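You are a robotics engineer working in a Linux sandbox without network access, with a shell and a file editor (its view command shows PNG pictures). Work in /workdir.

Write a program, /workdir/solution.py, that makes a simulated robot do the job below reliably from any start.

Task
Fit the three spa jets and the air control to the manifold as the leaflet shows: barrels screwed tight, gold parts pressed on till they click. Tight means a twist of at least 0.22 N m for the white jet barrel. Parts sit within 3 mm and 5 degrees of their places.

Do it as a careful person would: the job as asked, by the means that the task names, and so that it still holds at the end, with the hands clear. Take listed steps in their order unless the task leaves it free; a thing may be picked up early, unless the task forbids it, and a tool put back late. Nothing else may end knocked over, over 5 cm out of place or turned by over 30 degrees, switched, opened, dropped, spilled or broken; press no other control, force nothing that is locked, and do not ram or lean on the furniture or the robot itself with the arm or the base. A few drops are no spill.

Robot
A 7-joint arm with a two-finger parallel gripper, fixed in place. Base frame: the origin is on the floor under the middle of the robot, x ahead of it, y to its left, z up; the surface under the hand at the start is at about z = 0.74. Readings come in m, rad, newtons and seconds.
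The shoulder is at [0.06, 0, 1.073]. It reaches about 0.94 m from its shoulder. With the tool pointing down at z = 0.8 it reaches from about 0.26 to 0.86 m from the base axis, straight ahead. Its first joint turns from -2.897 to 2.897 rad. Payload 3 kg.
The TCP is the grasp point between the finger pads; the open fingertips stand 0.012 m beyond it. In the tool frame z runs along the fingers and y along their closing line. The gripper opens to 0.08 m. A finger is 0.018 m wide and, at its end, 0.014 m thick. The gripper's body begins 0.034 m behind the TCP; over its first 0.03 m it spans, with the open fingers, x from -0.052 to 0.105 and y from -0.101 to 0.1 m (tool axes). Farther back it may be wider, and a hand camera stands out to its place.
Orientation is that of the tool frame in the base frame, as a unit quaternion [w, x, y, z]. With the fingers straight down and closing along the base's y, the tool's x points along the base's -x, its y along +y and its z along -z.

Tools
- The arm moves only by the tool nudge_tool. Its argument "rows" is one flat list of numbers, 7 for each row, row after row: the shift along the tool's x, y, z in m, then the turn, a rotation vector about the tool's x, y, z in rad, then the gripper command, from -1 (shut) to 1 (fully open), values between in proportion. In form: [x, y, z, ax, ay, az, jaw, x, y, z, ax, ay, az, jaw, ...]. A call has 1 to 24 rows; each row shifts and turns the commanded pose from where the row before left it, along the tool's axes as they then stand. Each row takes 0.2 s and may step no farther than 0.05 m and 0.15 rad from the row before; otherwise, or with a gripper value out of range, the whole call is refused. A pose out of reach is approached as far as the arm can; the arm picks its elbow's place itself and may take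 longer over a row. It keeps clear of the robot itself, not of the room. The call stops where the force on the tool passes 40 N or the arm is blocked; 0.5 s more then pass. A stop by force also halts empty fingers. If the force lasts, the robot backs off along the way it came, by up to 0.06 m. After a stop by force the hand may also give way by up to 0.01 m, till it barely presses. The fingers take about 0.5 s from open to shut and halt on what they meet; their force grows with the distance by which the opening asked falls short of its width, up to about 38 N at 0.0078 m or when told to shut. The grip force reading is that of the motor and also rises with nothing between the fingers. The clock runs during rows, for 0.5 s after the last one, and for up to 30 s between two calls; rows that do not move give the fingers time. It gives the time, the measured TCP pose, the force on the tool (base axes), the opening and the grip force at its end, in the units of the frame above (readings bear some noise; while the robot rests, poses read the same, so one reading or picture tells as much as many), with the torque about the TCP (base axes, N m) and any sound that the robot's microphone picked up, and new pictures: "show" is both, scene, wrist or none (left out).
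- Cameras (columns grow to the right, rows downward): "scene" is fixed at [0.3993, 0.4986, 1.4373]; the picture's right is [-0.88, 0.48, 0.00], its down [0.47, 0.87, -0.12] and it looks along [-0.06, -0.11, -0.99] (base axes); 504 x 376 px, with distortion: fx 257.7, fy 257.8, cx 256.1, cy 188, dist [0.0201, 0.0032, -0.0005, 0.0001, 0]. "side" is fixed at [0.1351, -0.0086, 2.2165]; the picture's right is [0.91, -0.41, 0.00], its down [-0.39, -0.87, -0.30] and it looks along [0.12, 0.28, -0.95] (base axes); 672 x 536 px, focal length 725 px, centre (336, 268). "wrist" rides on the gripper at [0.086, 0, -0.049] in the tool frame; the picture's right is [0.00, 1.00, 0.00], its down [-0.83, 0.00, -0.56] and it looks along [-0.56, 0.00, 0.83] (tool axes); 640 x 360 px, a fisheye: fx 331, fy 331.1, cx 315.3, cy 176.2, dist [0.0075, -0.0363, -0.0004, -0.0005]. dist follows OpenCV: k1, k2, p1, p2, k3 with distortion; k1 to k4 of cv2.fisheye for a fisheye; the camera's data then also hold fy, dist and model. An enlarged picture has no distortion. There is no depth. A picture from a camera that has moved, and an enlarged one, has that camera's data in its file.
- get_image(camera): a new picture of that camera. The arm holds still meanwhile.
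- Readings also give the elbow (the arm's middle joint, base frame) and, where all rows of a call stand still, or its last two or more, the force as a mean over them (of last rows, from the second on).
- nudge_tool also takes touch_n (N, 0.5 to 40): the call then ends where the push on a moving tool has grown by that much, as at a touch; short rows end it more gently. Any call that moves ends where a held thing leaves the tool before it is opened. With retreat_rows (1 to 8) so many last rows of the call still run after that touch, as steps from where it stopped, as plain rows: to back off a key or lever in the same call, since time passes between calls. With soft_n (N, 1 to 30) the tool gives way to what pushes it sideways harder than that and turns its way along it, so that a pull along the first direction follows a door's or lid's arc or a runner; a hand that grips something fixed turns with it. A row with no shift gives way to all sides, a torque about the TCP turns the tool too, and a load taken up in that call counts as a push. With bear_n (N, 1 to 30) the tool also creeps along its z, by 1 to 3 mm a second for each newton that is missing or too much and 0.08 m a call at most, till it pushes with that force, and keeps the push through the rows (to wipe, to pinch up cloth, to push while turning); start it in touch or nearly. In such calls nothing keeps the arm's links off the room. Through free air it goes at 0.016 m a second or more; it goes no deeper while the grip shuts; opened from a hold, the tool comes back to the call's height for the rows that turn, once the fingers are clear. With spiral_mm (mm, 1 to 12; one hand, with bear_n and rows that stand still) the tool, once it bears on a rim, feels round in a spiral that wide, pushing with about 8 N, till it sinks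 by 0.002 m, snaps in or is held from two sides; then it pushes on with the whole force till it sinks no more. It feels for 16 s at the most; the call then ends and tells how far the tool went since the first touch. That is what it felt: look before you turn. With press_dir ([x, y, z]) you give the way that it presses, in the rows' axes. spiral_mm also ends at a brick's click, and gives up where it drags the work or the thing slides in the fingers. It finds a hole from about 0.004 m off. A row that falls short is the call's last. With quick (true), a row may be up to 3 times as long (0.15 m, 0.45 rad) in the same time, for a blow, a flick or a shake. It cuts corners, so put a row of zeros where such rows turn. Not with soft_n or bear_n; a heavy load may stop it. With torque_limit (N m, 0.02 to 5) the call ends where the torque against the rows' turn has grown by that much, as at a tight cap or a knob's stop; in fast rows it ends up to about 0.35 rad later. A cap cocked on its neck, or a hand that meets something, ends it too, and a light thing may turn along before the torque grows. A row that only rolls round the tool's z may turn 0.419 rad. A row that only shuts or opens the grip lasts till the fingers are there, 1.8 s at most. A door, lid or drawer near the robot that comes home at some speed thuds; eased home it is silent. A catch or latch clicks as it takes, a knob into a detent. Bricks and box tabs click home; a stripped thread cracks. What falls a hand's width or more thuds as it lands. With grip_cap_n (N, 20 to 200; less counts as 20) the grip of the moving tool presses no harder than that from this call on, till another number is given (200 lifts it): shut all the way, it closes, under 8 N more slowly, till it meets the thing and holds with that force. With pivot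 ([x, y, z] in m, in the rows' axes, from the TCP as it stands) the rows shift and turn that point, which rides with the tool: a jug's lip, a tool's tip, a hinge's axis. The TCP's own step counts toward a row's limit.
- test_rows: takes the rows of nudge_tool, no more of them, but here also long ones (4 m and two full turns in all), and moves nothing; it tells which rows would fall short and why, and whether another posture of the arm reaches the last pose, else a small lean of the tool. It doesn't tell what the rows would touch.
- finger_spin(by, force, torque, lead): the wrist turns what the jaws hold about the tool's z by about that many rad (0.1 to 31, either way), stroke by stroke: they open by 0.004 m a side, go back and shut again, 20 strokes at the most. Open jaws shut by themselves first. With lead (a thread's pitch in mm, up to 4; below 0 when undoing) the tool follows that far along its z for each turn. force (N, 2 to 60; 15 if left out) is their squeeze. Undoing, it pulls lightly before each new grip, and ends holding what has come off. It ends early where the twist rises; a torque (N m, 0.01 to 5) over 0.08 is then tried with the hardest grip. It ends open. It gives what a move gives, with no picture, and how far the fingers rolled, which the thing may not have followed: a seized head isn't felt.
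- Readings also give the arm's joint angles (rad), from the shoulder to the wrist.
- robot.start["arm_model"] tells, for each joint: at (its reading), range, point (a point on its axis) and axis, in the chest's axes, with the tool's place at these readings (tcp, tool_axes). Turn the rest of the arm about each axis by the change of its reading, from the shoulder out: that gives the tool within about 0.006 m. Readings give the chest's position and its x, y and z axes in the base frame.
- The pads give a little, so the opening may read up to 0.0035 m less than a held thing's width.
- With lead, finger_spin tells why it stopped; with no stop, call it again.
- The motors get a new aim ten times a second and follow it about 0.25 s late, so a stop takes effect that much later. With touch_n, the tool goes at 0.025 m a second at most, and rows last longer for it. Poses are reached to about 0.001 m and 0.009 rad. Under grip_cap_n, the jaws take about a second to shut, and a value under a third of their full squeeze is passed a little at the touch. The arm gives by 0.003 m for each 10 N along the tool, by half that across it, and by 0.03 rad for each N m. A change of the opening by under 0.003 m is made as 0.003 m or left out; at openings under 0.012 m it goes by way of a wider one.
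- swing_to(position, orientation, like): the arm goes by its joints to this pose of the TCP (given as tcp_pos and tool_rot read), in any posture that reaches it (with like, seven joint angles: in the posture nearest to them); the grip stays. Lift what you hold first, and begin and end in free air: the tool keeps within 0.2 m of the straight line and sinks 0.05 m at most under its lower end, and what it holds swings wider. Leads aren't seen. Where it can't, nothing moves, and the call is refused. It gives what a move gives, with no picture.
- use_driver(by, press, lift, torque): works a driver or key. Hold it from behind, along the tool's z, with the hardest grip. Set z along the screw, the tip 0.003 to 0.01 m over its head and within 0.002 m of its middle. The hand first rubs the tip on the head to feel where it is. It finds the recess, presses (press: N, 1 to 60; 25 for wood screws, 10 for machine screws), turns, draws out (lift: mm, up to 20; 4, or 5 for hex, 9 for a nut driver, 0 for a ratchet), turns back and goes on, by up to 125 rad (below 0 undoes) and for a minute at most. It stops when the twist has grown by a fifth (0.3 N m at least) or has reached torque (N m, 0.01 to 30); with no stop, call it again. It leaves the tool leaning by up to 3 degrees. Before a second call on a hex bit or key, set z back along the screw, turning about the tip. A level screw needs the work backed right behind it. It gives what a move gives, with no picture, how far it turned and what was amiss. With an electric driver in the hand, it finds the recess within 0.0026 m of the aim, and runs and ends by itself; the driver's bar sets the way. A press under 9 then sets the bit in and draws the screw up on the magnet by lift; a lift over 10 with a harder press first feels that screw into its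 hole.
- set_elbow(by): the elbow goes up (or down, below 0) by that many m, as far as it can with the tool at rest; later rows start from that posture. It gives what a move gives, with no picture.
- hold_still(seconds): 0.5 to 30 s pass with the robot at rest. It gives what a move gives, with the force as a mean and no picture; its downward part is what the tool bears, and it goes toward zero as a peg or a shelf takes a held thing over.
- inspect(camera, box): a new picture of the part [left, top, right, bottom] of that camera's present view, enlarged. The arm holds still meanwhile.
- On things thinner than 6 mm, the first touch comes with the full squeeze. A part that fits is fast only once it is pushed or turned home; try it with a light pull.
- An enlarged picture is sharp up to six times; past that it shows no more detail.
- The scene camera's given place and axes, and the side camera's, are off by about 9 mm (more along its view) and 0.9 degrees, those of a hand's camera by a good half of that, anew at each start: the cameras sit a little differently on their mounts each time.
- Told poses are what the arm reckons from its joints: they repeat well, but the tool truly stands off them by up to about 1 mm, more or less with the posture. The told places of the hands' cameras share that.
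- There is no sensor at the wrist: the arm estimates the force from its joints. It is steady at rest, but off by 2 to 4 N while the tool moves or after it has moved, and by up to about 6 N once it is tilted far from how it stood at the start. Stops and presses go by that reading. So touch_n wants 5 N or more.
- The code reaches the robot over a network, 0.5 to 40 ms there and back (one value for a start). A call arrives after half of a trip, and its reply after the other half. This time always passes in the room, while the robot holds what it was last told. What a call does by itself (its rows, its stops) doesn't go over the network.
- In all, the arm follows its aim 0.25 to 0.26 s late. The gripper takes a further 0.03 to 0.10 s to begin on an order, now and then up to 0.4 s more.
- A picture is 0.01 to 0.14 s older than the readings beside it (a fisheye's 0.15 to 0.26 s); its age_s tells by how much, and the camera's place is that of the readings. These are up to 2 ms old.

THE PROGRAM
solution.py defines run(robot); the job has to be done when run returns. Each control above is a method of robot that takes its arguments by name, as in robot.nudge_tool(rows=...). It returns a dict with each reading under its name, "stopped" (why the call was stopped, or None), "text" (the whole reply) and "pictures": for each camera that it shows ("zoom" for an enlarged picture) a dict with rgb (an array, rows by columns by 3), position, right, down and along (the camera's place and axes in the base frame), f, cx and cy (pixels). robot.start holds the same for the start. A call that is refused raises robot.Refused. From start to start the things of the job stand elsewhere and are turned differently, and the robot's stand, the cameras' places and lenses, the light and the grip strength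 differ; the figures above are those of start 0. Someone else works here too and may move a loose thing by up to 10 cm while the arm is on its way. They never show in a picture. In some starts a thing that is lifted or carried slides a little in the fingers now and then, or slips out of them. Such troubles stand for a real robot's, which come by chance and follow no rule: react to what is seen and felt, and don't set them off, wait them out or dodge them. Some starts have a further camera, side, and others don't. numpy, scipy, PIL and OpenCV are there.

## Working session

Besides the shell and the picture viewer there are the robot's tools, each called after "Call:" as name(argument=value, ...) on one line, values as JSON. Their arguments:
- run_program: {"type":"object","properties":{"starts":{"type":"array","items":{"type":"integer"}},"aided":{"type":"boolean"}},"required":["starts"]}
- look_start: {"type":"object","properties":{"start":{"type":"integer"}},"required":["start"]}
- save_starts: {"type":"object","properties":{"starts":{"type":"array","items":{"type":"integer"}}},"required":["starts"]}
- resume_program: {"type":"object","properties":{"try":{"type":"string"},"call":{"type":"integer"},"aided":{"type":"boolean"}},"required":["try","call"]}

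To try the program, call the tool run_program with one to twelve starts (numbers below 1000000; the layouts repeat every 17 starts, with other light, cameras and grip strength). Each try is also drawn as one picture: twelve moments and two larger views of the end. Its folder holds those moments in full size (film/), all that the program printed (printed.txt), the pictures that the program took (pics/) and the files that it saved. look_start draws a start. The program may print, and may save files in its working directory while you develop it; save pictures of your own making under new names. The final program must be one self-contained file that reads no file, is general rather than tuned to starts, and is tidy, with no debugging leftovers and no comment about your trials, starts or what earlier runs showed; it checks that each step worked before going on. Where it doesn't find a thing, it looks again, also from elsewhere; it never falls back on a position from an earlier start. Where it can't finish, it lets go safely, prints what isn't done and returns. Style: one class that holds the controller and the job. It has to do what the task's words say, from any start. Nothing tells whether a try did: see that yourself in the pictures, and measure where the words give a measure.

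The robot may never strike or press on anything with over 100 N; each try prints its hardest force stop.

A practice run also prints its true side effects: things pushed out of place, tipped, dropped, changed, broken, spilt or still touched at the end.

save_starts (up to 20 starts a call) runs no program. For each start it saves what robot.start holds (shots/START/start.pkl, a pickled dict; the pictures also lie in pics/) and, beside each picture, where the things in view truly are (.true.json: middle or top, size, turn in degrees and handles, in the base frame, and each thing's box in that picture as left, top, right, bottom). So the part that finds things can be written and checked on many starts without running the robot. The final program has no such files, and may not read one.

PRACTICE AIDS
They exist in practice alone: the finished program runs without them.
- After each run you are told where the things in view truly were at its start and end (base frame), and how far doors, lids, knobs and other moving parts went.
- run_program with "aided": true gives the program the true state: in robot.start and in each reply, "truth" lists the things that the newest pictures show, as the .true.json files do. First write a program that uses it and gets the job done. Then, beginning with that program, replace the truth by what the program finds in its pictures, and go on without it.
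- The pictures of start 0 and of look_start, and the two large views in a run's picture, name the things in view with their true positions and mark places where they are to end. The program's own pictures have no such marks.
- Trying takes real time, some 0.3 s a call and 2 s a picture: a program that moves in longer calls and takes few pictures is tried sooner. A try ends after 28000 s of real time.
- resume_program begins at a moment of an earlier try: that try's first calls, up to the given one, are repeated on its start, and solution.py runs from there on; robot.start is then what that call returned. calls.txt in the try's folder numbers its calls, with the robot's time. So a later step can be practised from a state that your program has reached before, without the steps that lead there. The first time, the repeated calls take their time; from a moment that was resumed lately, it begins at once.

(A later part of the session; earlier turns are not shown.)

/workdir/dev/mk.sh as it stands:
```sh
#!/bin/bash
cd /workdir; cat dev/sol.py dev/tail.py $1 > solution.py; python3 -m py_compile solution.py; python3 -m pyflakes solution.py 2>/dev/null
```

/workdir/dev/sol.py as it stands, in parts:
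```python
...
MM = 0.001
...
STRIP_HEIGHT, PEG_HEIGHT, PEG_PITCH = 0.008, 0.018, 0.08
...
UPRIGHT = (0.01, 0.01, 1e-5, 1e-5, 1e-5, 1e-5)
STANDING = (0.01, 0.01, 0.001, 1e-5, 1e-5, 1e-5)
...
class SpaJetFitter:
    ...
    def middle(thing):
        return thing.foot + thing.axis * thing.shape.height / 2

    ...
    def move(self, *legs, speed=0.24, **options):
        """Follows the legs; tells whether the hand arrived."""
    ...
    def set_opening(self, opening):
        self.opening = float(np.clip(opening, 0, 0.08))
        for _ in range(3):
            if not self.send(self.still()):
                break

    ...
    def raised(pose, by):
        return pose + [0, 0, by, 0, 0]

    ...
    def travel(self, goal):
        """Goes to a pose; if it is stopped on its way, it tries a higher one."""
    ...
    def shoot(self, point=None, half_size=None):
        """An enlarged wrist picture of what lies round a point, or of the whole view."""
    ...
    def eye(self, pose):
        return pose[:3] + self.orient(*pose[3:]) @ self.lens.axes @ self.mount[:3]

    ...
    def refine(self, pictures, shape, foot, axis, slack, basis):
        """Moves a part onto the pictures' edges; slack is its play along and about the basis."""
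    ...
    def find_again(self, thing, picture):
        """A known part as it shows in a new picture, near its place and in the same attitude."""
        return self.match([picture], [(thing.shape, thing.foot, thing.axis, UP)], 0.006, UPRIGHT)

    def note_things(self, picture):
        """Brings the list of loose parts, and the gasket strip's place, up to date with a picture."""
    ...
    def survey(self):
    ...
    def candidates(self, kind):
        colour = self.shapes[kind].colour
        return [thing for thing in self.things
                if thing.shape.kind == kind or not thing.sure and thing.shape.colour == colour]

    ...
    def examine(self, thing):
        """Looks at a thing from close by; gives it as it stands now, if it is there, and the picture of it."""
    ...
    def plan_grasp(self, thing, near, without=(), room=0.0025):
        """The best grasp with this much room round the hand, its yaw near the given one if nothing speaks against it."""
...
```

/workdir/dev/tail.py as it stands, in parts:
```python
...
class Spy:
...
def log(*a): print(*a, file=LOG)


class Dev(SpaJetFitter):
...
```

Call:
run_program(starts=[1,3,10,13], aided=true)

```text
start 1: the program ran to its end; ended at 281 s after 195 calls; force stops 0; side effects: none; picture: runs/053_start1/film.png
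truly, at the start (base frame, m): black gasket middle [0.2, 0.467, 0.76], turned -53.0 degrees; blue nozzle middle [0.084, 0.524, 0.754], turned 55.0 degrees; silver ball spout middle [0.773, 0.064, 0.756], turned 147.0 degrees; black gasket middle [0.264, 0.515, 0.76], turned -53.0 degrees; blue nozzle middle [0.375, 0.273, 0.754], turned -33.0 degrees; silver ball spout middle [0.691, 0.05, 0.756], turned 85.0 degrees; black gasket middle [0.327, 0.563, 0.76], turned -53.0 degrees; blue nozzle middle [0.15, 0.654, 0.754], turned 88.0 degrees; silver ball spout middle [0.696, 0.254, 0.756], turned -73.0 degrees; red air spool middle [0.736, -0.109, 0.76], turned 164.0 degrees; white jet barrel middle [0.317, 0.35, 0.763], turned -107.0 degrees; gold face ring middle [0.562, 0.07, 0.752], turned 161.0 degrees; white jet barrel middle [0.477, 0.471, 0.763], turned -7.0 degrees; gold face ring middle [0.326, 0.224, 0.752], turned 155.0 degrees; white jet barrel middle [0.027, 0.637, 0.763], turned -173.0 degrees; gold face ring middle [0.608, 0.358, 0.752], turned 142.0 degrees
truly, at the end (base frame, m): black gasket middle [0.237, 0.459, 0.753], turned -57.0 degrees; blue nozzle middle [0.084, 0.524, 0.754], turned 55.0 degrees; silver ball spout middle [0.773, 0.064, 0.756], turned 147.0 degrees; black gasket middle [0.265, 0.515, 0.76], turned -44.0 degrees; blue nozzle middle [0.375, 0.273, 0.754], turned -33.0 degrees; silver ball spout middle [0.691, 0.05, 0.756], turned 85.0 degrees; black gasket middle [0.331, 0.563, 0.76], turned -53.0 degrees; blue nozzle middle [0.15, 0.654, 0.754], turned 88.0 degrees; silver ball spout middle [0.696, 0.254, 0.756], turned -73.0 degrees; red air spool middle [0.736, -0.109, 0.76], turned 164.0 degrees; white jet barrel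 middle [0.317, 0.35, 0.763], turned -107.0 degrees; gold face ring middle [0.562, 0.07, 0.752], turned 161.0 degrees; white jet barrel middle [0.477, 0.471, 0.763], turned -7.0 degrees; gold face ring middle [0.326, 0.224, 0.752], turned 155.0 degrees; white jet barrel middle [0.027, 0.637, 0.763], turned -173.0 degrees; gold face ring middle [0.608, 0.358, 0.752], turned 142.0 degrees

start 3: the program ran to its end; ended at 255 s after 197 calls; force stops 0; side effects: none; picture: runs/053_start3/film.png
truly, at the start (base frame, m): black gasket middle [0.156, 0.683, 0.76], turned -77.0 degrees; blue nozzle middle [0.137, 0.803, 0.754], turned -143.0 degrees; silver ball spout middle [0.547, 0.113, 0.756], turned -139.0 degrees; black gasket middle [0.234, 0.702, 0.76], turned -77.0 degrees; blue nozzle middle [0.298, 0.52, 0.754], turned -1.0 degrees; silver ball spout middle [0.461, 0.221, 0.756], turned 134.0 degrees; black gasket middle [0.312, 0.72, 0.76], turned -77.0 degrees; blue nozzle middle [0.388, 0.434, 0.754], turned -125.0 degrees; silver ball spout middle [0.358, 0.393, 0.756], turned 122.0 degrees; red air spool middle [0.555, 0.283, 0.76], turned -117.0 degrees; white jet barrel middle [0.038, 0.753, 0.763], turned 163.0 degrees; gold face ring middle [0.727, 0.164, 0.752], turned -166.0 degrees; white jet barrel middle [0.07, 0.592, 0.763], turned -87.0 degrees; gold face ring middle [0.57, 0.513, 0.752], turned 173.0 degrees; white jet barrel middle [0.392, 0.656, 0.763], turned -40.0 degrees; gold face ring middle [0.737, 0.43, 0.752], turned -4.0 degrees
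truly, at the end (base frame, m): black gasket middle [0.155, 0.682, 0.76], turned -78.0 degrees; blue nozzle middle [0.137, 0.803, 0.754], turned -143.0 degrees; silver ball spout middle [0.547, 0.113, 0.756], turned -139.0 degrees; black gasket middle [0.234, 0.702, 0.76], turned -77.0 degrees; blue nozzle middle [0.298, 0.52, 0.754], turned -1.0 degrees; silver ball spout middle [0.461, 0.221, 0.756], turned 134.0 degrees; black gasket middle [0.31, 0.719, 0.762], turned -77.0 degrees; blue nozzle middle [0.388, 0.434, 0.754], turned -125.0 degrees; silver ball spout middle [0.358, 0.393, 0.756], turned 122.0 degrees; red air spool middle [0.555, 0.283, 0.76], turned -117.0 degrees; white jet barrel middle [0.038, 0.753, 0.763], turned 163.0 degrees; gold face ring middle [0.727, 0.164, 0.752], turned -166.0 degrees; white jet barrel middle [0.07, 0.592, 0.763], turned -87.0 degrees; gold face ring middle [0.57, 0.513, 0.752], turned 173.0 degrees; white jet barrel middle [0.392, 0.656, 0.763], turned -40.0 degrees; gold face ring middle [0.737, 0.43, 0.752], turned -4.0 degrees

start 10: the program ran to its end; ended at 247 s after 183 calls; force stops 0; side effects: none; picture: runs/053_start10/film.png
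truly, at the start (base frame, m): black gasket middle [0.46, -0.041, 0.76], turned -131.0 degrees; blue nozzle middle [0.544, 0.038, 0.754], turned -44.0 degrees; silver ball spout middle [0.3, -0.213, 0.756], turned -35.0 degrees; black gasket middle [0.52, -0.093, 0.76], turned -131.0 degrees; blue nozzle middle [0.535, 0.099, 0.754], turned 178.0 degrees; silver ball spout middle [0.096, -0.38, 0.756], turned 57.0 degrees; black gasket middle [0.58, -0.146, 0.76], turned -131.0 degrees; blue nozzle middle [0.688, -0.085, 0.754], turned 93.0 degrees; silver ball spout middle [-0.031, -0.633, 0.756], turned 171.0 degrees; red air spool middle [0.189, -0.614, 0.76], turned 161.0 degrees; white jet barrel middle [0.792, -0.001, 0.763], turned -7.0 degrees; gold face ring middle [0.188, -0.452, 0.752], turned -6.0 degrees; white jet barrel middle [0.397, -0.158, 0.763], turned 98.0 degrees; gold face ring middle [0.326, -0.628, 0.752], turned -128.0 degrees; white jet barrel middle [0.639, 0.072, 0.763], turned 75.0 degrees; gold face ring middle [0.088, -0.698, 0.752], turned -12.0 degrees
truly, at the end (base frame, m): black gasket middle [0.46, -0.041, 0.76], turned -129.0 degrees; blue nozzle middle [0.544, 0.038, 0.754], turned -44.0 degrees; silver ball spout middle [0.3, -0.213, 0.756], turned -35.0 degrees; black gasket middle [0.521, -0.092, 0.76], turned -130.0 degrees; blue nozzle middle [0.535, 0.099, 0.754], turned 178.0 degrees; silver ball spout middle [0.096, -0.38, 0.756], turned 57.0 degrees; black gasket middle [0.581, -0.146, 0.76], turned -129.0 degrees; blue nozzle middle [0.688, -0.085, 0.754], turned 93.0 degrees; silver ball spout middle [-0.031, -0.633, 0.756], turned 171.0 degrees; red air spool middle [0.189, -0.614, 0.76], turned 161.0 degrees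; white jet barrel middle [0.792, -0.001, 0.763], turned -7.0 degrees; gold face ring middle [0.188, -0.452, 0.752], turned -6.0 degrees; white jet barrel middle [0.397, -0.158, 0.763], turned 98.0 degrees; gold face ring middle [0.326, -0.628, 0.752], turned -128.0 degrees; white jet barrel middle [0.639, 0.072, 0.763], turned 75.0 degrees; gold face ring middle [0.088, -0.698, 0.752], turned -12.0 degrees

start 13: the program ran to its end; ended at 197 s after 137 calls; force stops 0; side effects: none; picture: runs/053_start13/film.png
truly, at the start (base frame, m): black gasket middle [0.313, 0.488, 0.76], turned -40.0 degrees; blue nozzle middle [0.363, 0.213, 0.754], turned 20.0 degrees; silver ball spout middle [0.697, 0.263, 0.756], turned 101.0 degrees; black gasket middle [0.364, 0.549, 0.76], turned -40.0 degrees; blue nozzle middle [0.326, 0.282, 0.754], turned 156.0 degrees; silver ball spout middle [0.695, 0.336, 0.756], turned -80.0 degrees; black gasket middle [0.416, 0.61, 0.76], turned -40.0 degrees; blue nozzle middle [0.197, 0.534, 0.754], turned 139.0 degrees; silver ball spout middle [0.774, 0.065, 0.756], turned 160.0 degrees; red air spool middle [0.491, 0.13, 0.76], turned 37.0 degrees; white jet barrel middle [0.222, 0.627, 0.763], turned 161.0 degrees; gold face ring middle [0.814, 0.361, 0.752], turned -97.0 degrees; white jet barrel middle [0.152, 0.694, 0.763], turned -116.0 degrees; gold face ring middle [0.604, 0.035, 0.752], turned -169.0 degrees; white jet barrel middle [0.258, 0.354, 0.763], turned 137.0 degrees; gold face ring middle [0.828, 0.113, 0.752], turned -17.0 degrees
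truly, at the end (base frame, m): black gasket middle [0.363, 0.503, 0.75], turned -4.0 degrees; blue nozzle middle [0.363, 0.213, 0.754], turned 20.0 degrees; silver ball spout middle [0.697, 0.263, 0.756], turned 101.0 degrees; black gasket middle [0.363, 0.548, 0.76], turned -50.0 degrees; blue nozzle middle [0.326, 0.282, 0.754], turned 156.0 degrees; silver ball spout middle [0.695, 0.336, 0.756], turned -80.0 degrees; black gasket middle [0.416, 0.611, 0.76], turned -40.0 degrees; blue nozzle middle [0.197, 0.534, 0.754], turned 139.0 degrees; silver ball spout middle [0.774, 0.065, 0.756], turned 160.0 degrees; red air spool middle [0.491, 0.13, 0.76], turned 37.0 degrees; white jet barrel middle [0.222, 0.627, 0.763], turned 161.0 degrees; gold face ring middle [0.814, 0.361, 0.752], turned -97.0 degrees; white jet barrel middle [0.152, 0.694, 0.763], turned -116.0 degrees; gold face ring middle [0.604, 0.035, 0.752], turned -169.0 degrees; white jet barrel middle [0.258, 0.354, 0.763], turned 137.0 degrees; gold face ring middle [0.828, 0.113, 0.752], turned -17.0 degrees
```

```bash
cd /workdir; grep -h -E "TRIAL|not seated" runs/053_*/log.txt | sort | cut -c1-190
```

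```text
TRIAL c=45.1 v=0.012 w0 44.9 gf 32.9 0.0 | w 45.2 z 0.76 tilt 0 hand [ 0.  -0.1 17.2] |  #108
TRIAL c=45.1 v=0.012 w0 45.7 gf 1.9 0.2 | w 45.5 z 0.772 tilt 0 hand [-0.4  0.3  5.3] | w 45.7 z 0.771 tilt 0 hand [-0.8  0.1  6.1] #83
TRIAL c=45.1 v=0.012 w0 45.9 gf 3.2 0.8 | w 44.8 z 0.766 tilt 2 hand [-0.6  0.3  3. ] | w 44.8 z 0.765 tilt 2 hand [-0.4  0.1  3.9] #180
TRIAL c=45.1 v=0.012 w0 45.9 gf 3.5 0.7 | w 44.8 z 0.768 tilt 1 hand [ 0.2 -0.7  2.9] | w 44.8 z 0.767 tilt 1 hand [-0.  -0.6  3.5] #57
TRIAL c=45.1 v=0.012 w0 46.5 gf 3.2 0.0 | w 45.5 z 0.76 tilt 0 hand [-1.6 -0.8 15.6] |  #71
TRIAL c=45.1 v=0.08 w0 45.2 gf 0.5 0.1 | w 45.2 z 0.778 tilt 3 hand [-0.6 -0.4 -0.6] | w 45.2 z 0.778 tilt 4 hand [-0.4 -0.3 -0.1] #118
TRIAL c=45.1 v=0.08 w0 45.2 gf 2.2 1.3 | w 44.9 z 0.769 tilt 2 hand [-0.2 -0.8  5.5] | w 44.9 z 0.765 tilt 3 hand [-0.4  0.1  7.8] #81
TRIAL c=45.1 v=0.08 w0 45.7 gf 3.7 0.6 | w 45.0 z 0.772 tilt 6 hand [-0.4  0.   4.8] | w 45.0 z 0.772 tilt 6 hand [-0.9 -0.2  4.7] #95
TRIAL c=45.1 v=0.08 w0 45.9 gf 4.0 0.5 | w 44.8 z 0.774 tilt 2 hand [ 0.8 -0.6  4.2] | w 44.8 z 0.769 tilt 1 hand [0.2 0.1 8.6] #69
TRIAL c=45.1 v=0.08 w0 45.9 gf 4.3 1.4 | w 45.1 z 0.77 tilt 0 hand [-0.6  0.2  7.2] | w 44.8 z 0.762 tilt 8 hand [-0.9 -0.  15.3] #192
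TRIAL c=45.3 v=0.012 w0 45.5 gf 2.4 1.9 | w 45.5 z 0.768 tilt 0 hand [-1.5 -0.4  4.6] | w 45.2 z 0.768 tilt 0 hand [-1.5 -0.9  4.7] #51
TRIAL c=45.3 v=0.012 w0 45.6 gf 3.3 3.0 | w 45.6 z 0.764 tilt 2 hand [ 0.1 -0.1  6.6] | w 44.9 z 0.759 tilt 25 hand [ 0.5  0.5 38.8] #81
TRIAL c=45.3 v=0.012 w0 45.7 gf 2.3 0.8 | w 45.2 z 0.775 tilt 1 hand [-0.8 -0.4  2.5] | w 45.2 z 0.775 tilt 1 hand [-0.8 -0.4  2.7] #58
TRIAL c=45.3 v=0.012 w0 45.7 gf 3.2 1.0 | w 45.0 z 0.769 tilt 2 hand [-0.5 -0.2  2. ] | w 45.0 z 0.768 tilt 2 hand [-0.6  0.4  2.3] #168
TRIAL c=45.3 v=0.012 w0 45.9 gf 2.6 0.6 | w 45.1 z 0.768 tilt 1 hand [-0.4 -0.4  2.4] | w 45.1 z 0.769 tilt 1 hand [-0.3 -0.3  1.9] #156
TRIAL c=45.3 v=0.012 w0 45.9 gf 2.6 0.7 | w 45.4 z 0.776 tilt 4 hand [ 0.1 -0.5  1.3] | w 45.4 z 0.776 tilt 4 hand [-0.1 -0.7  1.3] #33
TRIAL c=45.3 v=0.012 w0 46.0 gf 3.1 0.8 | w 45.2 z 0.768 tilt 2 hand [-0.7  0.3  1. ] | w 45.2 z 0.764 tilt 3 hand [-0.8  0.   5.7] #191
TRIAL c=45.3 v=0.08 w0 44.7 gf 34.8 0.1 | w 45.2 z 0.76 tilt 0 hand [-0.6  0.  16.9] |  #69
TRIAL c=45.3 v=0.08 w0 45.5 gf 2.4 1.5 | w 45.2 z 0.77 tilt 0 hand [-0.6 -0.7  5.4] | w 45.2 z 0.767 tilt 1 hand [-0.6 -0.6  7.2] #62
TRIAL c=45.3 v=0.08 w0 45.6 gf 2.8 2.5 | w 45.6 z 0.764 tilt 1 hand [ 1.4 -0.3  8.1] | w 45.2 z 0.786 tilt 2 hand [-0.3  0.1  9.7] #97
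TRIAL c=45.3 v=0.08 w0 45.7 gf 0.9 1.0 | w 45.7 z 0.775 tilt 1 hand [-0.6 -0.1  2.4] | w 45.7 z 0.776 tilt 1 hand [-0.4 -0.6  1.9] #179
TRIAL c=45.3 v=0.08 w0 45.9 gf 2.8 0.6 | w 45.1 z 0.769 tilt 1 hand [ 0.6 -0.4  8. ] | w 45.1 z 0.768 tilt 1 hand [ 0.5 -0.5  8.7] #45
TRIAL c=45.3 v=0.08 w0 45.9 gf 3.0 1.0 | w 45.1 z 0.775 tilt 1 hand [-0.9  0.2  2.5] | w 45.1 z 0.771 tilt 0 hand [-0.5 -0.4  6.5] #168
TRIAL c=45.5 v=0.012 w0 45.2 gf 0.0 0.0 | w 45.2 z 0.76 tilt 0 hand [-1.   0.3 16.9] |  #126
TRIAL c=45.5 v=0.012 w0 45.6 gf 3.2 0.9 | w 45.2 z 0.765 tilt 0 hand [-0.8  0.1  4. ] | w 45.6 z 0.762 tilt 0 hand [-1.1 -0.3  7.3] #57
TRIAL c=45.5 v=0.012 w0 45.9 gf 2.8 0.3 | w 45.1 z 0.767 tilt 3 hand [-0.   0.1  1.7] | w 45.1 z 0.768 tilt 3 hand [-0.1 -0.   1.4] #129
TRIAL c=45.5 v=0.012 w0 46.0 gf 0.1 0.0 | w 46.0 z 0.775 tilt 1 hand [-0.5 -0.1  2.7] | w 46.0 z 0.776 tilt 1 hand [-0.5 -0.2  2.4] #171
TRIAL c=45.5 v=0.012 w0 46.0 gf 0.1 0.1 | w 46.0 z 0.76 tilt 0 hand [-0.5 -0.4 16.9] |  #40
TRIAL c=45.5 v=0.012 w0 46.0 gf 0.1 0.1 | w 46.0 z 0.76 tilt 0 hand [-1.5  0.1 17. ] |  #149
TRIAL c=45.5 v=0.08 w0 45.0 gf 35.6 0.1 | w 45.0 z 0.76 tilt 0 hand [ 1.1  0.1 17.1] |  #48
TRIAL c=45.5 v=0.08 w0 45.2 gf 0.0 0.0 | w 45.2 z 0.76 tilt 0 hand [-1.4  0.9 17.4] |  #134
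TRIAL c=45.5 v=0.08 w0 45.9 gf 0.4 0.3 | w 45.9 z 0.775 tilt 0 hand [-0.1 -1.2  1.5] | w 45.9 z 0.758 tilt 36 hand [33.3 -9.1 18.8] #34
TRIAL c=45.5 v=0.08 w0 45.9 gf 0.5 0.2 | w 45.9 z 0.776 tilt 1 hand [-0.8  0.3  1.5] | w 45.9 z 0.777 tilt 1 hand [0.1 0.1 1. ] #140
TRIAL c=45.5 v=0.08 w0 46.0 gf 0.0 0.1 | w 46.0 z 0.76 tilt 0 hand [-0.4  0.1 17.1] |  #180
TRIAL c=45.5 v=0.08 w0 46.0 gf 0.1 0.1 | w 46.0 z 0.76 tilt 0 hand [-0.1 -0.4 17.1] |  #157
TRIAL c=45.5 v=0.08 w0 46.0 gf 0.9 0.1 | w 46.0 z 0.776 tilt 0 hand [-0.8  0.7  1.3] | w 46.0 z 0.776 tilt 0 hand [-0.7 -0.2  1. ] #68
TRIAL c=45.7 v=0.012 w0 45.2 gf 0.1 0.1 | w 45.2 z 0.76 tilt 0 hand [-0.9 -0.1 17.2] |  #110
TRIAL c=45.7 v=0.012 w0 45.9 gf 0.1 0.4 | w 45.9 z 0.777 tilt 0 hand [ 0.2 -0.4  0.6] | w 45.9 z 0.774 tilt 0 hand [-0.3 -0.1  3.2] #106
TRIAL c=45.7 v=0.012 w0 46.0 gf 0.0 0.0 | w 46.0 z 0.76 tilt 0 hand [-0.8  0.7 17.1] |  #126
TRIAL c=45.7 v=0.012 w0 46.0 gf 0.5 0.2 | w 46.0 z 0.776 tilt 1 hand [-1.2  0.1  1. ] | w 46.0 z 0.776 tilt 1 hand [-0.6 -0.5  1.2] #34
TRIAL c=45.7 v=0.012 w0 46.0 gf 2.1 0.5 | w 45.6 z 0.775 tilt 3 hand [-0.8  0.1  2.4] | w 45.6 z 0.775 tilt 3 hand [-0.5 -0.3  2.3] #149
TRIAL c=45.7 v=0.08 w0 45.2 gf 0.0 0.1 | w 45.2 z 0.76 tilt 0 hand [-0.5 -0.  16.5] |  #118
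TRIAL c=45.7 v=0.08 w0 45.9 gf 0.1 0.1 | w 45.9 z 0.774 tilt 2 hand [-0.4 -0.6  3.2] | w 45.9 z 0.774 tilt 1 hand [ 0.2 -0.5  3.7] #117
TRIAL c=45.7 v=0.08 w0 46.0 gf 0.0 0.1 | w 46.0 z 0.76 tilt 0 hand [-0.8 -0.9 16.9] |  #32
TRIAL c=45.7 v=0.08 w0 46.0 gf 0.2 0.1 | w 46.0 z 0.776 tilt 1 hand [-0.4  0.1  0.5] | w 46.0 z 0.776 tilt 1 hand [-0.7 -0.2  0.8] #160
TRIAL c=45.7 v=0.08 w0 46.0 gf 0.3 0.4 | w 46.0 z 0.777 tilt 2 hand [-0.4 -0.   0.2] | w 46.0 z 0.777 tilt 2 hand [-0.8 -0.4  0.3] #45
TRIAL c=45.7 v=0.08 w0 46.0 gf 0.5 0.6 | w 46.0 z 0.778 tilt 4 hand [-0.4  0.  -0.3] | w 46.0 z 0.778 tilt 4 hand [-0.4  0.4 -0.4] #140
TRIAL c=45.9 v=0.012 w0 45.7 gf 0.1 1.1 | w 45.7 z 0.776 tilt 0 hand [ 0.3 -0.1  0.9] | w 45.7 z 0.776 tilt 0 hand [ 0.5 -0.1  0.8] #106
TRIAL c=45.9 v=0.012 w0 45.9 gf 1.0 1.0 | w 45.9 z 0.776 tilt 1 hand [ 0.4 -0.1  1.1] | w 45.9 z 0.772 tilt 0 hand [ 0.4 -0.1  4.7] #80
TRIAL c=45.9 v=0.012 w0 46.4 gf 0.0 0.1 | w 46.4 z 0.76 tilt 0 hand [-0.2  0.2 17.2] |  #127
TRIAL c=45.9 v=0.012 w0 46.5 gf 0.7 0.0 | w 46.2 z 0.76 tilt 0 hand [-1.9 -1.5 14.7] |  #90
TRIAL c=45.9 v=0.08 w0 45.9 gf 0.4 0.5 | w 45.9 z 0.776 tilt 0 hand [-0.1 -0.   1.8] | w 45.9 z 0.776 tilt 0 hand [-0.  -0.3  2.2] #95
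TRIAL c=45.9 v=0.08 w0 46.0 gf 0.8 0.7 | w 46.0 z 0.777 tilt 3 hand [-0.5  0.1  0.1] | w 46.0 z 0.777 tilt 3 hand [-0.1 -0.1  0.3] #117
TRIAL c=45.9 v=0.08 w0 46.2 gf 0.1 0.0 | w 46.2 z 0.76 tilt 0 hand [-1.3 -0.1 17.4] |  #102
TRIAL c=45.9 v=0.08 w0 46.4 gf 0.0 0.0 | w 46.4 z 0.76 tilt 0 hand [-0.7 -0.5 16.6] |  #135
not seated [0.31, 0.719, 0.762] 8
not seated [0.347, 0.493, 0.758] 36
```

View /tmp/m34.png

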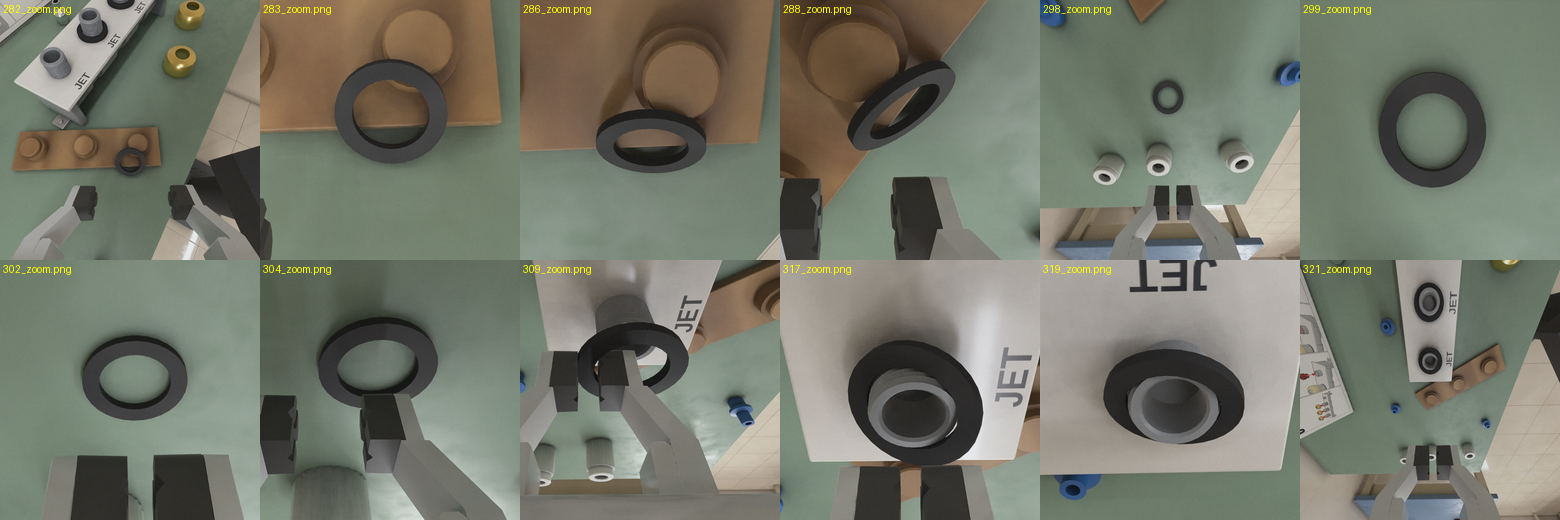

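```bash
cd /workdir; cat > dev/g4.py <<'EOF'


def run(robot):
    job = Dev(Spy(robot)); job.survey(); job.focus = job.ports[1]
    def gs(): return [t for t in job.robot.truth if 'gasket' in t['name']]
    def near(p): return min(gs(), key=lambda t: np.linalg.norm(np.array(t['centre']) - p))
    def state():
        gf = job.robot.last['gripper_force']
        job.shoot(job.pose[:3], 0.06); t = near(job.pose[:3])
        off = (t["centre"] - job.pose[:3]) @ job.rot
        return f'w {job.width * 1e3:.1f} gf {gf} tilt {t["tilt"]} hand {off * 1e3}', off
    V = list(product(OPENINGS, SPEEDS))
    k = int(abs(job.ports[0, 0]) * 1e4 + abs(job.strip[0][1]) * 1e4)
    things = sorted(job.candidates('gasket'), key=lambda t: t.foot[1])
    for thing in things:
        thing, picture = job.examine(thing)
        if thing is None: continue
        g = job.plan_grasp(thing, job.pose[3]); job.opening = g.opening
        for rep in range(REPS):
            job.travel(g.above); close = job.shoot(job.middle(thing), 0.045)
            t = near(job.middle(thing))
            if abs(t['centre'][2] - 0.760) > 0.0011 or t['tilt'] > 2: log('not seated', t['centre'], t['tilt']); break
            seen = job.find_again(thing, close)
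            thing.foot = job.refine([close], thing.shape, seen.foot, thing.axis, UPRIGHT, np.eye(3)).foot if rep else job.refine([close, picture], thing.shape, seen.foot, thing.axis, STANDING, np.eye(3)).foot
            k += 1; c2, speed = V[k % len(V)]
            pose = np.r_[job.middle(thing)[:2], job.table + PEG_HEIGHT + 0.002 + 0.012 - 11 * MM, g.pose[3], 0]
            job.move(job.raised(pose, 0.02), pose, touch_n=12); job.move(pose, speed=0.02)
            c, tries = 45.7, []
            for n in range(8):
                job.set_opening(c * MM); gf = job.robot.last['gripper_force']
                tries.append(f'{c:.2f}:{job.width * 1e3:.1f}/{gf}')
                if 0.3 <= gf < 1.5 + 0.5 * n: break
                c += -0.15 if gf < 0.3 else 0.1
                job.set_opening(0.050)
            stops = 0
            while stops < 5 and not job.move(job.raised(pose, 0.014), speed=speed): stops += 1
            a, off = state()
            job.set_opening(c2 * MM)
            b, off = state(); d = ''
            if off[2] < 0.0125:
                here = job.pose.copy()
                job.move(here + [0.04, 0, 0.04, 0.3, 0], here, speed=0.11)
                d, off = state()
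            log(f'TRIAL c2={c2} v={speed} {" ".join(tries)} stops {stops} | {a} | {b} | {d} #{job.robot.n}')
            if off[2] < 0.0125:
                job.move(job.raised(pose, off[2] + 0.004) - np.r_[job.rot[:2, :2] @ off[:2], 0, 0, 0], speed=0.02)
            job.set_opening(g.opening)
        job.move(job.raised(job.pose, 0.04))
        job.note_things(job.shoot())


REPS = 4
OPENINGS = (42, 38, 32)
SPEEDS = (0.012, 0.07)
EOF
dev/mk.sh dev/g4.py
```

```text
(no output)
```

Call:
run_program(starts=[1,3,10,13,16], aided=true)

```text
start 1: the program ran to its end; ended at 189 s after 129 calls; force stops 0; side effects: none; picture: runs/054_start1/film.png
truly, at the start (base frame, m): black gasket middle [0.2, 0.467, 0.76], turned -53.0 degrees; blue nozzle middle [0.084, 0.524, 0.754], turned 55.0 degrees; silver ball spout middle [0.773, 0.064, 0.756], turned 147.0 degrees; black gasket middle [0.264, 0.515, 0.76], turned -53.0 degrees; blue nozzle middle [0.375, 0.273, 0.754], turned -33.0 degrees; silver ball spout middle [0.691, 0.05, 0.756], turned 85.0 degrees; black gasket middle [0.327, 0.563, 0.76], turned -53.0 degrees; blue nozzle middle [0.15, 0.654, 0.754], turned 88.0 degrees; silver ball spout middle [0.696, 0.254, 0.756], turned -73.0 degrees; red air spool middle [0.736, -0.109, 0.76], turned 164.0 degrees; white jet barrel middle [0.317, 0.35, 0.763], turned -107.0 degrees; gold face ring middle [0.562, 0.07, 0.752], turned 161.0 degrees; white jet barrel middle [0.477, 0.471, 0.763], turned -7.0 degrees; gold face ring middle [0.326, 0.224, 0.752], turned 155.0 degrees; white jet barrel middle [0.027, 0.637, 0.763], turned -173.0 degrees; gold face ring middle [0.608, 0.358, 0.752], turned 142.0 degrees
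truly, at the end (base frame, m): black gasket middle [0.191, 0.461, 0.76], turned -45.0 degrees; blue nozzle middle [0.084, 0.524, 0.754], turned 55.0 degrees; silver ball spout middle [0.773, 0.064, 0.756], turned 147.0 degrees; black gasket middle [0.269, 0.519, 0.76], turned -38.0 degrees; blue nozzle middle [0.375, 0.273, 0.754], turned -33.0 degrees; silver ball spout middle [0.691, 0.05, 0.756], turned 85.0 degrees; black gasket middle [0.325, 0.556, 0.761], turned -60.0 degrees; blue nozzle middle [0.15, 0.654, 0.754], turned 88.0 degrees; silver ball spout middle [0.696, 0.254, 0.756], turned -73.0 degrees; red air spool middle [0.736, -0.109, 0.76], turned 164.0 degrees; white jet barrel middle [0.317, 0.35, 0.763], turned -107.0 degrees; gold face ring middle [0.562, 0.07, 0.752], turned 161.0 degrees; white jet barrel middle [0.477, 0.471, 0.763], turned -7.0 degrees; gold face ring middle [0.326, 0.224, 0.752], turned 155.0 degrees; white jet barrel middle [0.027, 0.637, 0.763], turned -173.0 degrees; gold face ring middle [0.608, 0.358, 0.752], turned 142.0 degrees

start 3: the program ran to its end; ended at 201 s after 157 calls; force stops 0; side effects: none; picture: runs/054_start3/film.png
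truly, at the start (base frame, m): black gasket middle [0.156, 0.683, 0.76], turned -77.0 degrees; blue nozzle middle [0.137, 0.803, 0.754], turned -143.0 degrees; silver ball spout middle [0.547, 0.113, 0.756], turned -139.0 degrees; black gasket middle [0.234, 0.702, 0.76], turned -77.0 degrees; blue nozzle middle [0.298, 0.52, 0.754], turned -1.0 degrees; silver ball spout middle [0.461, 0.221, 0.756], turned 134.0 degrees; black gasket middle [0.312, 0.72, 0.76], turned -77.0 degrees; blue nozzle middle [0.388, 0.434, 0.754], turned -125.0 degrees; silver ball spout middle [0.358, 0.393, 0.756], turned 122.0 degrees; red air spool middle [0.555, 0.283, 0.76], turned -117.0 degrees; white jet barrel middle [0.038, 0.753, 0.763], turned 163.0 degrees; gold face ring middle [0.727, 0.164, 0.752], turned -166.0 degrees; white jet barrel middle [0.07, 0.592, 0.763], turned -87.0 degrees; gold face ring middle [0.57, 0.513, 0.752], turned 173.0 degrees; white jet barrel middle [0.392, 0.656, 0.763], turned -40.0 degrees; gold face ring middle [0.737, 0.43, 0.752], turned -4.0 degrees
truly, at the end (base frame, m): black gasket middle [0.154, 0.683, 0.76], turned -80.0 degrees; blue nozzle middle [0.137, 0.803, 0.754], turned -143.0 degrees; silver ball spout middle [0.547, 0.113, 0.756], turned -139.0 degrees; black gasket middle [0.23, 0.701, 0.762], turned -78.0 degrees; blue nozzle middle [0.298, 0.52, 0.754], turned -1.0 degrees; silver ball spout middle [0.461, 0.221, 0.756], turned 134.0 degrees; black gasket middle [0.319, 0.719, 0.761], turned -81.0 degrees; blue nozzle middle [0.388, 0.434, 0.754], turned -125.0 degrees; silver ball spout middle [0.358, 0.393, 0.756], turned 122.0 degrees; red air spool middle [0.555, 0.283, 0.76], turned -117.0 degrees; white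 jet barrel middle [0.038, 0.753, 0.763], turned 163.0 degrees; gold face ring middle [0.727, 0.164, 0.752], turned -166.0 degrees; white jet barrel middle [0.07, 0.592, 0.763], turned -87.0 degrees; gold face ring middle [0.57, 0.513, 0.752], turned 173.0 degrees; white jet barrel middle [0.392, 0.656, 0.763], turned -40.0 degrees; gold face ring middle [0.737, 0.43, 0.752], turned -4.0 degrees

start 10: the program ran to its end; ended at 165 s after 127 calls; force stops 0; side effects: none; picture: runs/054_start10/film.png
truly, at the start (base frame, m): black gasket middle [0.46, -0.041, 0.76], turned -131.0 degrees; blue nozzle middle [0.544, 0.038, 0.754], turned -44.0 degrees; silver ball spout middle [0.3, -0.213, 0.756], turned -35.0 degrees; black gasket middle [0.52, -0.093, 0.76], turned -131.0 degrees; blue nozzle middle [0.535, 0.099, 0.754], turned 178.0 degrees; silver ball spout middle [0.096, -0.38, 0.756], turned 57.0 degrees; black gasket middle [0.58, -0.146, 0.76], turned -131.0 degrees; blue nozzle middle [0.688, -0.085, 0.754], turned 93.0 degrees; silver ball spout middle [-0.031, -0.633, 0.756], turned 171.0 degrees; red air spool middle [0.189, -0.614, 0.76], turned 161.0 degrees; white jet barrel middle [0.792, -0.001, 0.763], turned -7.0 degrees; gold face ring middle [0.188, -0.452, 0.752], turned -6.0 degrees; white jet barrel middle [0.397, -0.158, 0.763], turned 98.0 degrees; gold face ring middle [0.326, -0.628, 0.752], turned -128.0 degrees; white jet barrel middle [0.639, 0.072, 0.763], turned 75.0 degrees; gold face ring middle [0.088, -0.698, 0.752], turned -12.0 degrees
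truly, at the end (base frame, m): black gasket middle [0.466, -0.035, 0.761], turned -114.0 degrees; blue nozzle middle [0.544, 0.038, 0.754], turned -44.0 degrees; silver ball spout middle [0.3, -0.213, 0.756], turned -35.0 degrees; black gasket middle [0.523, -0.098, 0.761], turned -127.0 degrees; blue nozzle middle [0.535, 0.099, 0.754], turned 178.0 degrees; silver ball spout middle [0.096, -0.38, 0.756], turned 57.0 degrees; black gasket middle [0.579, -0.144, 0.762], turned -135.0 degrees; blue nozzle middle [0.688, -0.085, 0.754], turned 93.0 degrees; silver ball spout middle [-0.031, -0.633, 0.756], turned 171.0 degrees; red air spool middle [0.189, -0.614, 0.76], turned 161.0 degrees; white jet barrel middle [0.792, -0.001, 0.763], turned -7.0 degrees; gold face ring middle [0.188, -0.452, 0.752], turned -6.0 degrees; white jet barrel middle [0.397, -0.158, 0.763], turned 98.0 degrees; gold face ring middle [0.326, -0.628, 0.752], turned -128.0 degrees; white jet barrel middle [0.639, 0.072, 0.763], turned 75.0 degrees; gold face ring middle [0.088, -0.698, 0.752], turned -12.0 degrees

start 13: the program ran to its end; ended at 161 s after 107 calls; force stops 0; side effects: none; picture: runs/054_start13/film.png
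truly, at the start (base frame, m): black gasket middle [0.313, 0.488, 0.76], turned -40.0 degrees; blue nozzle middle [0.363, 0.213, 0.754], turned 20.0 degrees; silver ball spout middle [0.697, 0.263, 0.756], turned 101.0 degrees; black gasket middle [0.364, 0.549, 0.76], turned -40.0 degrees; blue nozzle middle [0.326, 0.282, 0.754], turned 156.0 degrees; silver ball spout middle [0.695, 0.336, 0.756], turned -80.0 degrees; black gasket middle [0.416, 0.61, 0.76], turned -40.0 degrees; blue nozzle middle [0.197, 0.534, 0.754], turned 139.0 degrees; silver ball spout middle [0.774, 0.065, 0.756], turned 160.0 degrees; red air spool middle [0.491, 0.13, 0.76], turned 37.0 degrees; white jet barrel middle [0.222, 0.627, 0.763], turned 161.0 degrees; gold face ring middle [0.814, 0.361, 0.752], turned -97.0 degrees; white jet barrel middle [0.152, 0.694, 0.763], turned -116.0 degrees; gold face ring middle [0.604, 0.035, 0.752], turned -169.0 degrees; white jet barrel middle [0.258, 0.354, 0.763], turned 137.0 degrees; gold face ring middle [0.828, 0.113, 0.752], turned -17.0 degrees
truly, at the end (base frame, m): black gasket middle [0.315, 0.495, 0.761], turned -44.0 degrees; blue nozzle middle [0.363, 0.213, 0.754], turned 20.0 degrees; silver ball spout middle [0.697, 0.263, 0.756], turned 101.0 degrees; black gasket middle [0.366, 0.552, 0.76], turned -43.0 degrees; blue nozzle middle [0.326, 0.282, 0.754], turned 156.0 degrees; silver ball spout middle [0.695, 0.336, 0.756], turned -80.0 degrees; black gasket middle [0.406, 0.613, 0.761], turned -4.0 degrees; blue nozzle middle [0.197, 0.534, 0.754], turned 139.0 degrees; silver ball spout middle [0.774, 0.065, 0.756], turned 160.0 degrees; red air spool middle [0.491, 0.13, 0.76], turned 37.0 degrees; white jet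 barrel middle [0.222, 0.627, 0.763], turned 161.0 degrees; gold face ring middle [0.814, 0.361, 0.752], turned -97.0 degrees; white jet barrel middle [0.152, 0.694, 0.763], turned -116.0 degrees; gold face ring middle [0.604, 0.035, 0.752], turned -169.0 degrees; white jet barrel middle [0.258, 0.354, 0.763], turned 137.0 degrees; gold face ring middle [0.828, 0.113, 0.752], turned -17.0 degrees

start 16: the program ran to its end; ended at 209 s after 158 calls; force stops 0; side effects: none; picture: runs/054_start16/film.png
truly, at the start (base frame, m): black gasket middle [0.106, 0.525, 0.76], turned -32.0 degrees; blue nozzle middle [0.063, 0.686, 0.754], turned -21.0 degrees; silver ball spout middle [0.307, 0.361, 0.756], turned 68.0 degrees; black gasket middle [0.148, 0.592, 0.76], turned -32.0 degrees; blue nozzle middle [0.148, 0.398, 0.754], turned -60.0 degrees; silver ball spout middle [0.353, 0.217, 0.756], turned -130.0 degrees; black gasket middle [0.191, 0.66, 0.76], turned -32.0 degrees; blue nozzle middle [-0.099, 0.679, 0.754], turned 48.0 degrees; silver ball spout middle [0.442, 0.188, 0.756], turned 82.0 degrees; red air spool middle [0.328, 0.268, 0.76], turned 94.0 degrees; white jet barrel middle [0.011, 0.62, 0.763], turned 154.0 degrees; gold face ring middle [0.577, 0.291, 0.752], turned 163.0 degrees; white jet barrel middle [0.184, 0.463, 0.763], turned 28.0 degrees; gold face ring middle [0.652, 0.162, 0.752], turned -75.0 degrees; white jet barrel middle [0.097, 0.795, 0.763], turned 98.0 degrees; gold face ring middle [0.627, 0.019, 0.752], turned -109.0 degrees
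truly, at the end (base frame, m): black gasket middle [0.107, 0.526, 0.762], turned -16.0 degrees; blue nozzle middle [0.063, 0.686, 0.754], turned -21.0 degrees; silver ball spout middle [0.307, 0.361, 0.756], turned 68.0 degrees; black gasket middle [0.146, 0.581, 0.761], turned -83.0 degrees; blue nozzle middle [0.148, 0.398, 0.754], turned -60.0 degrees; silver ball spout middle [0.353, 0.217, 0.756], turned -130.0 degrees; black gasket middle [0.19, 0.659, 0.76], turned -30.0 degrees; blue nozzle middle [-0.099, 0.679, 0.754], turned 48.0 degrees; silver ball spout middle [0.442, 0.188, 0.756], turned 82.0 degrees; red air spool middle [0.328, 0.268, 0.76], turned 94.0 degrees; white jet barrel middle [0.011, 0.62, 0.763], turned 154.0 degrees; gold face ring middle [0.577, 0.291, 0.752], turned 163.0 degrees; white jet barrel middle [0.184, 0.463, 0.763], turned 28.0 degrees; gold face ring middle [0.652, 0.162, 0.752], turned -75.0 degrees; white jet barrel middle [0.097, 0.795, 0.763], turned 98.0 degrees; gold face ring middle [0.627, 0.019, 0.752], turned -109.0 degrees
```

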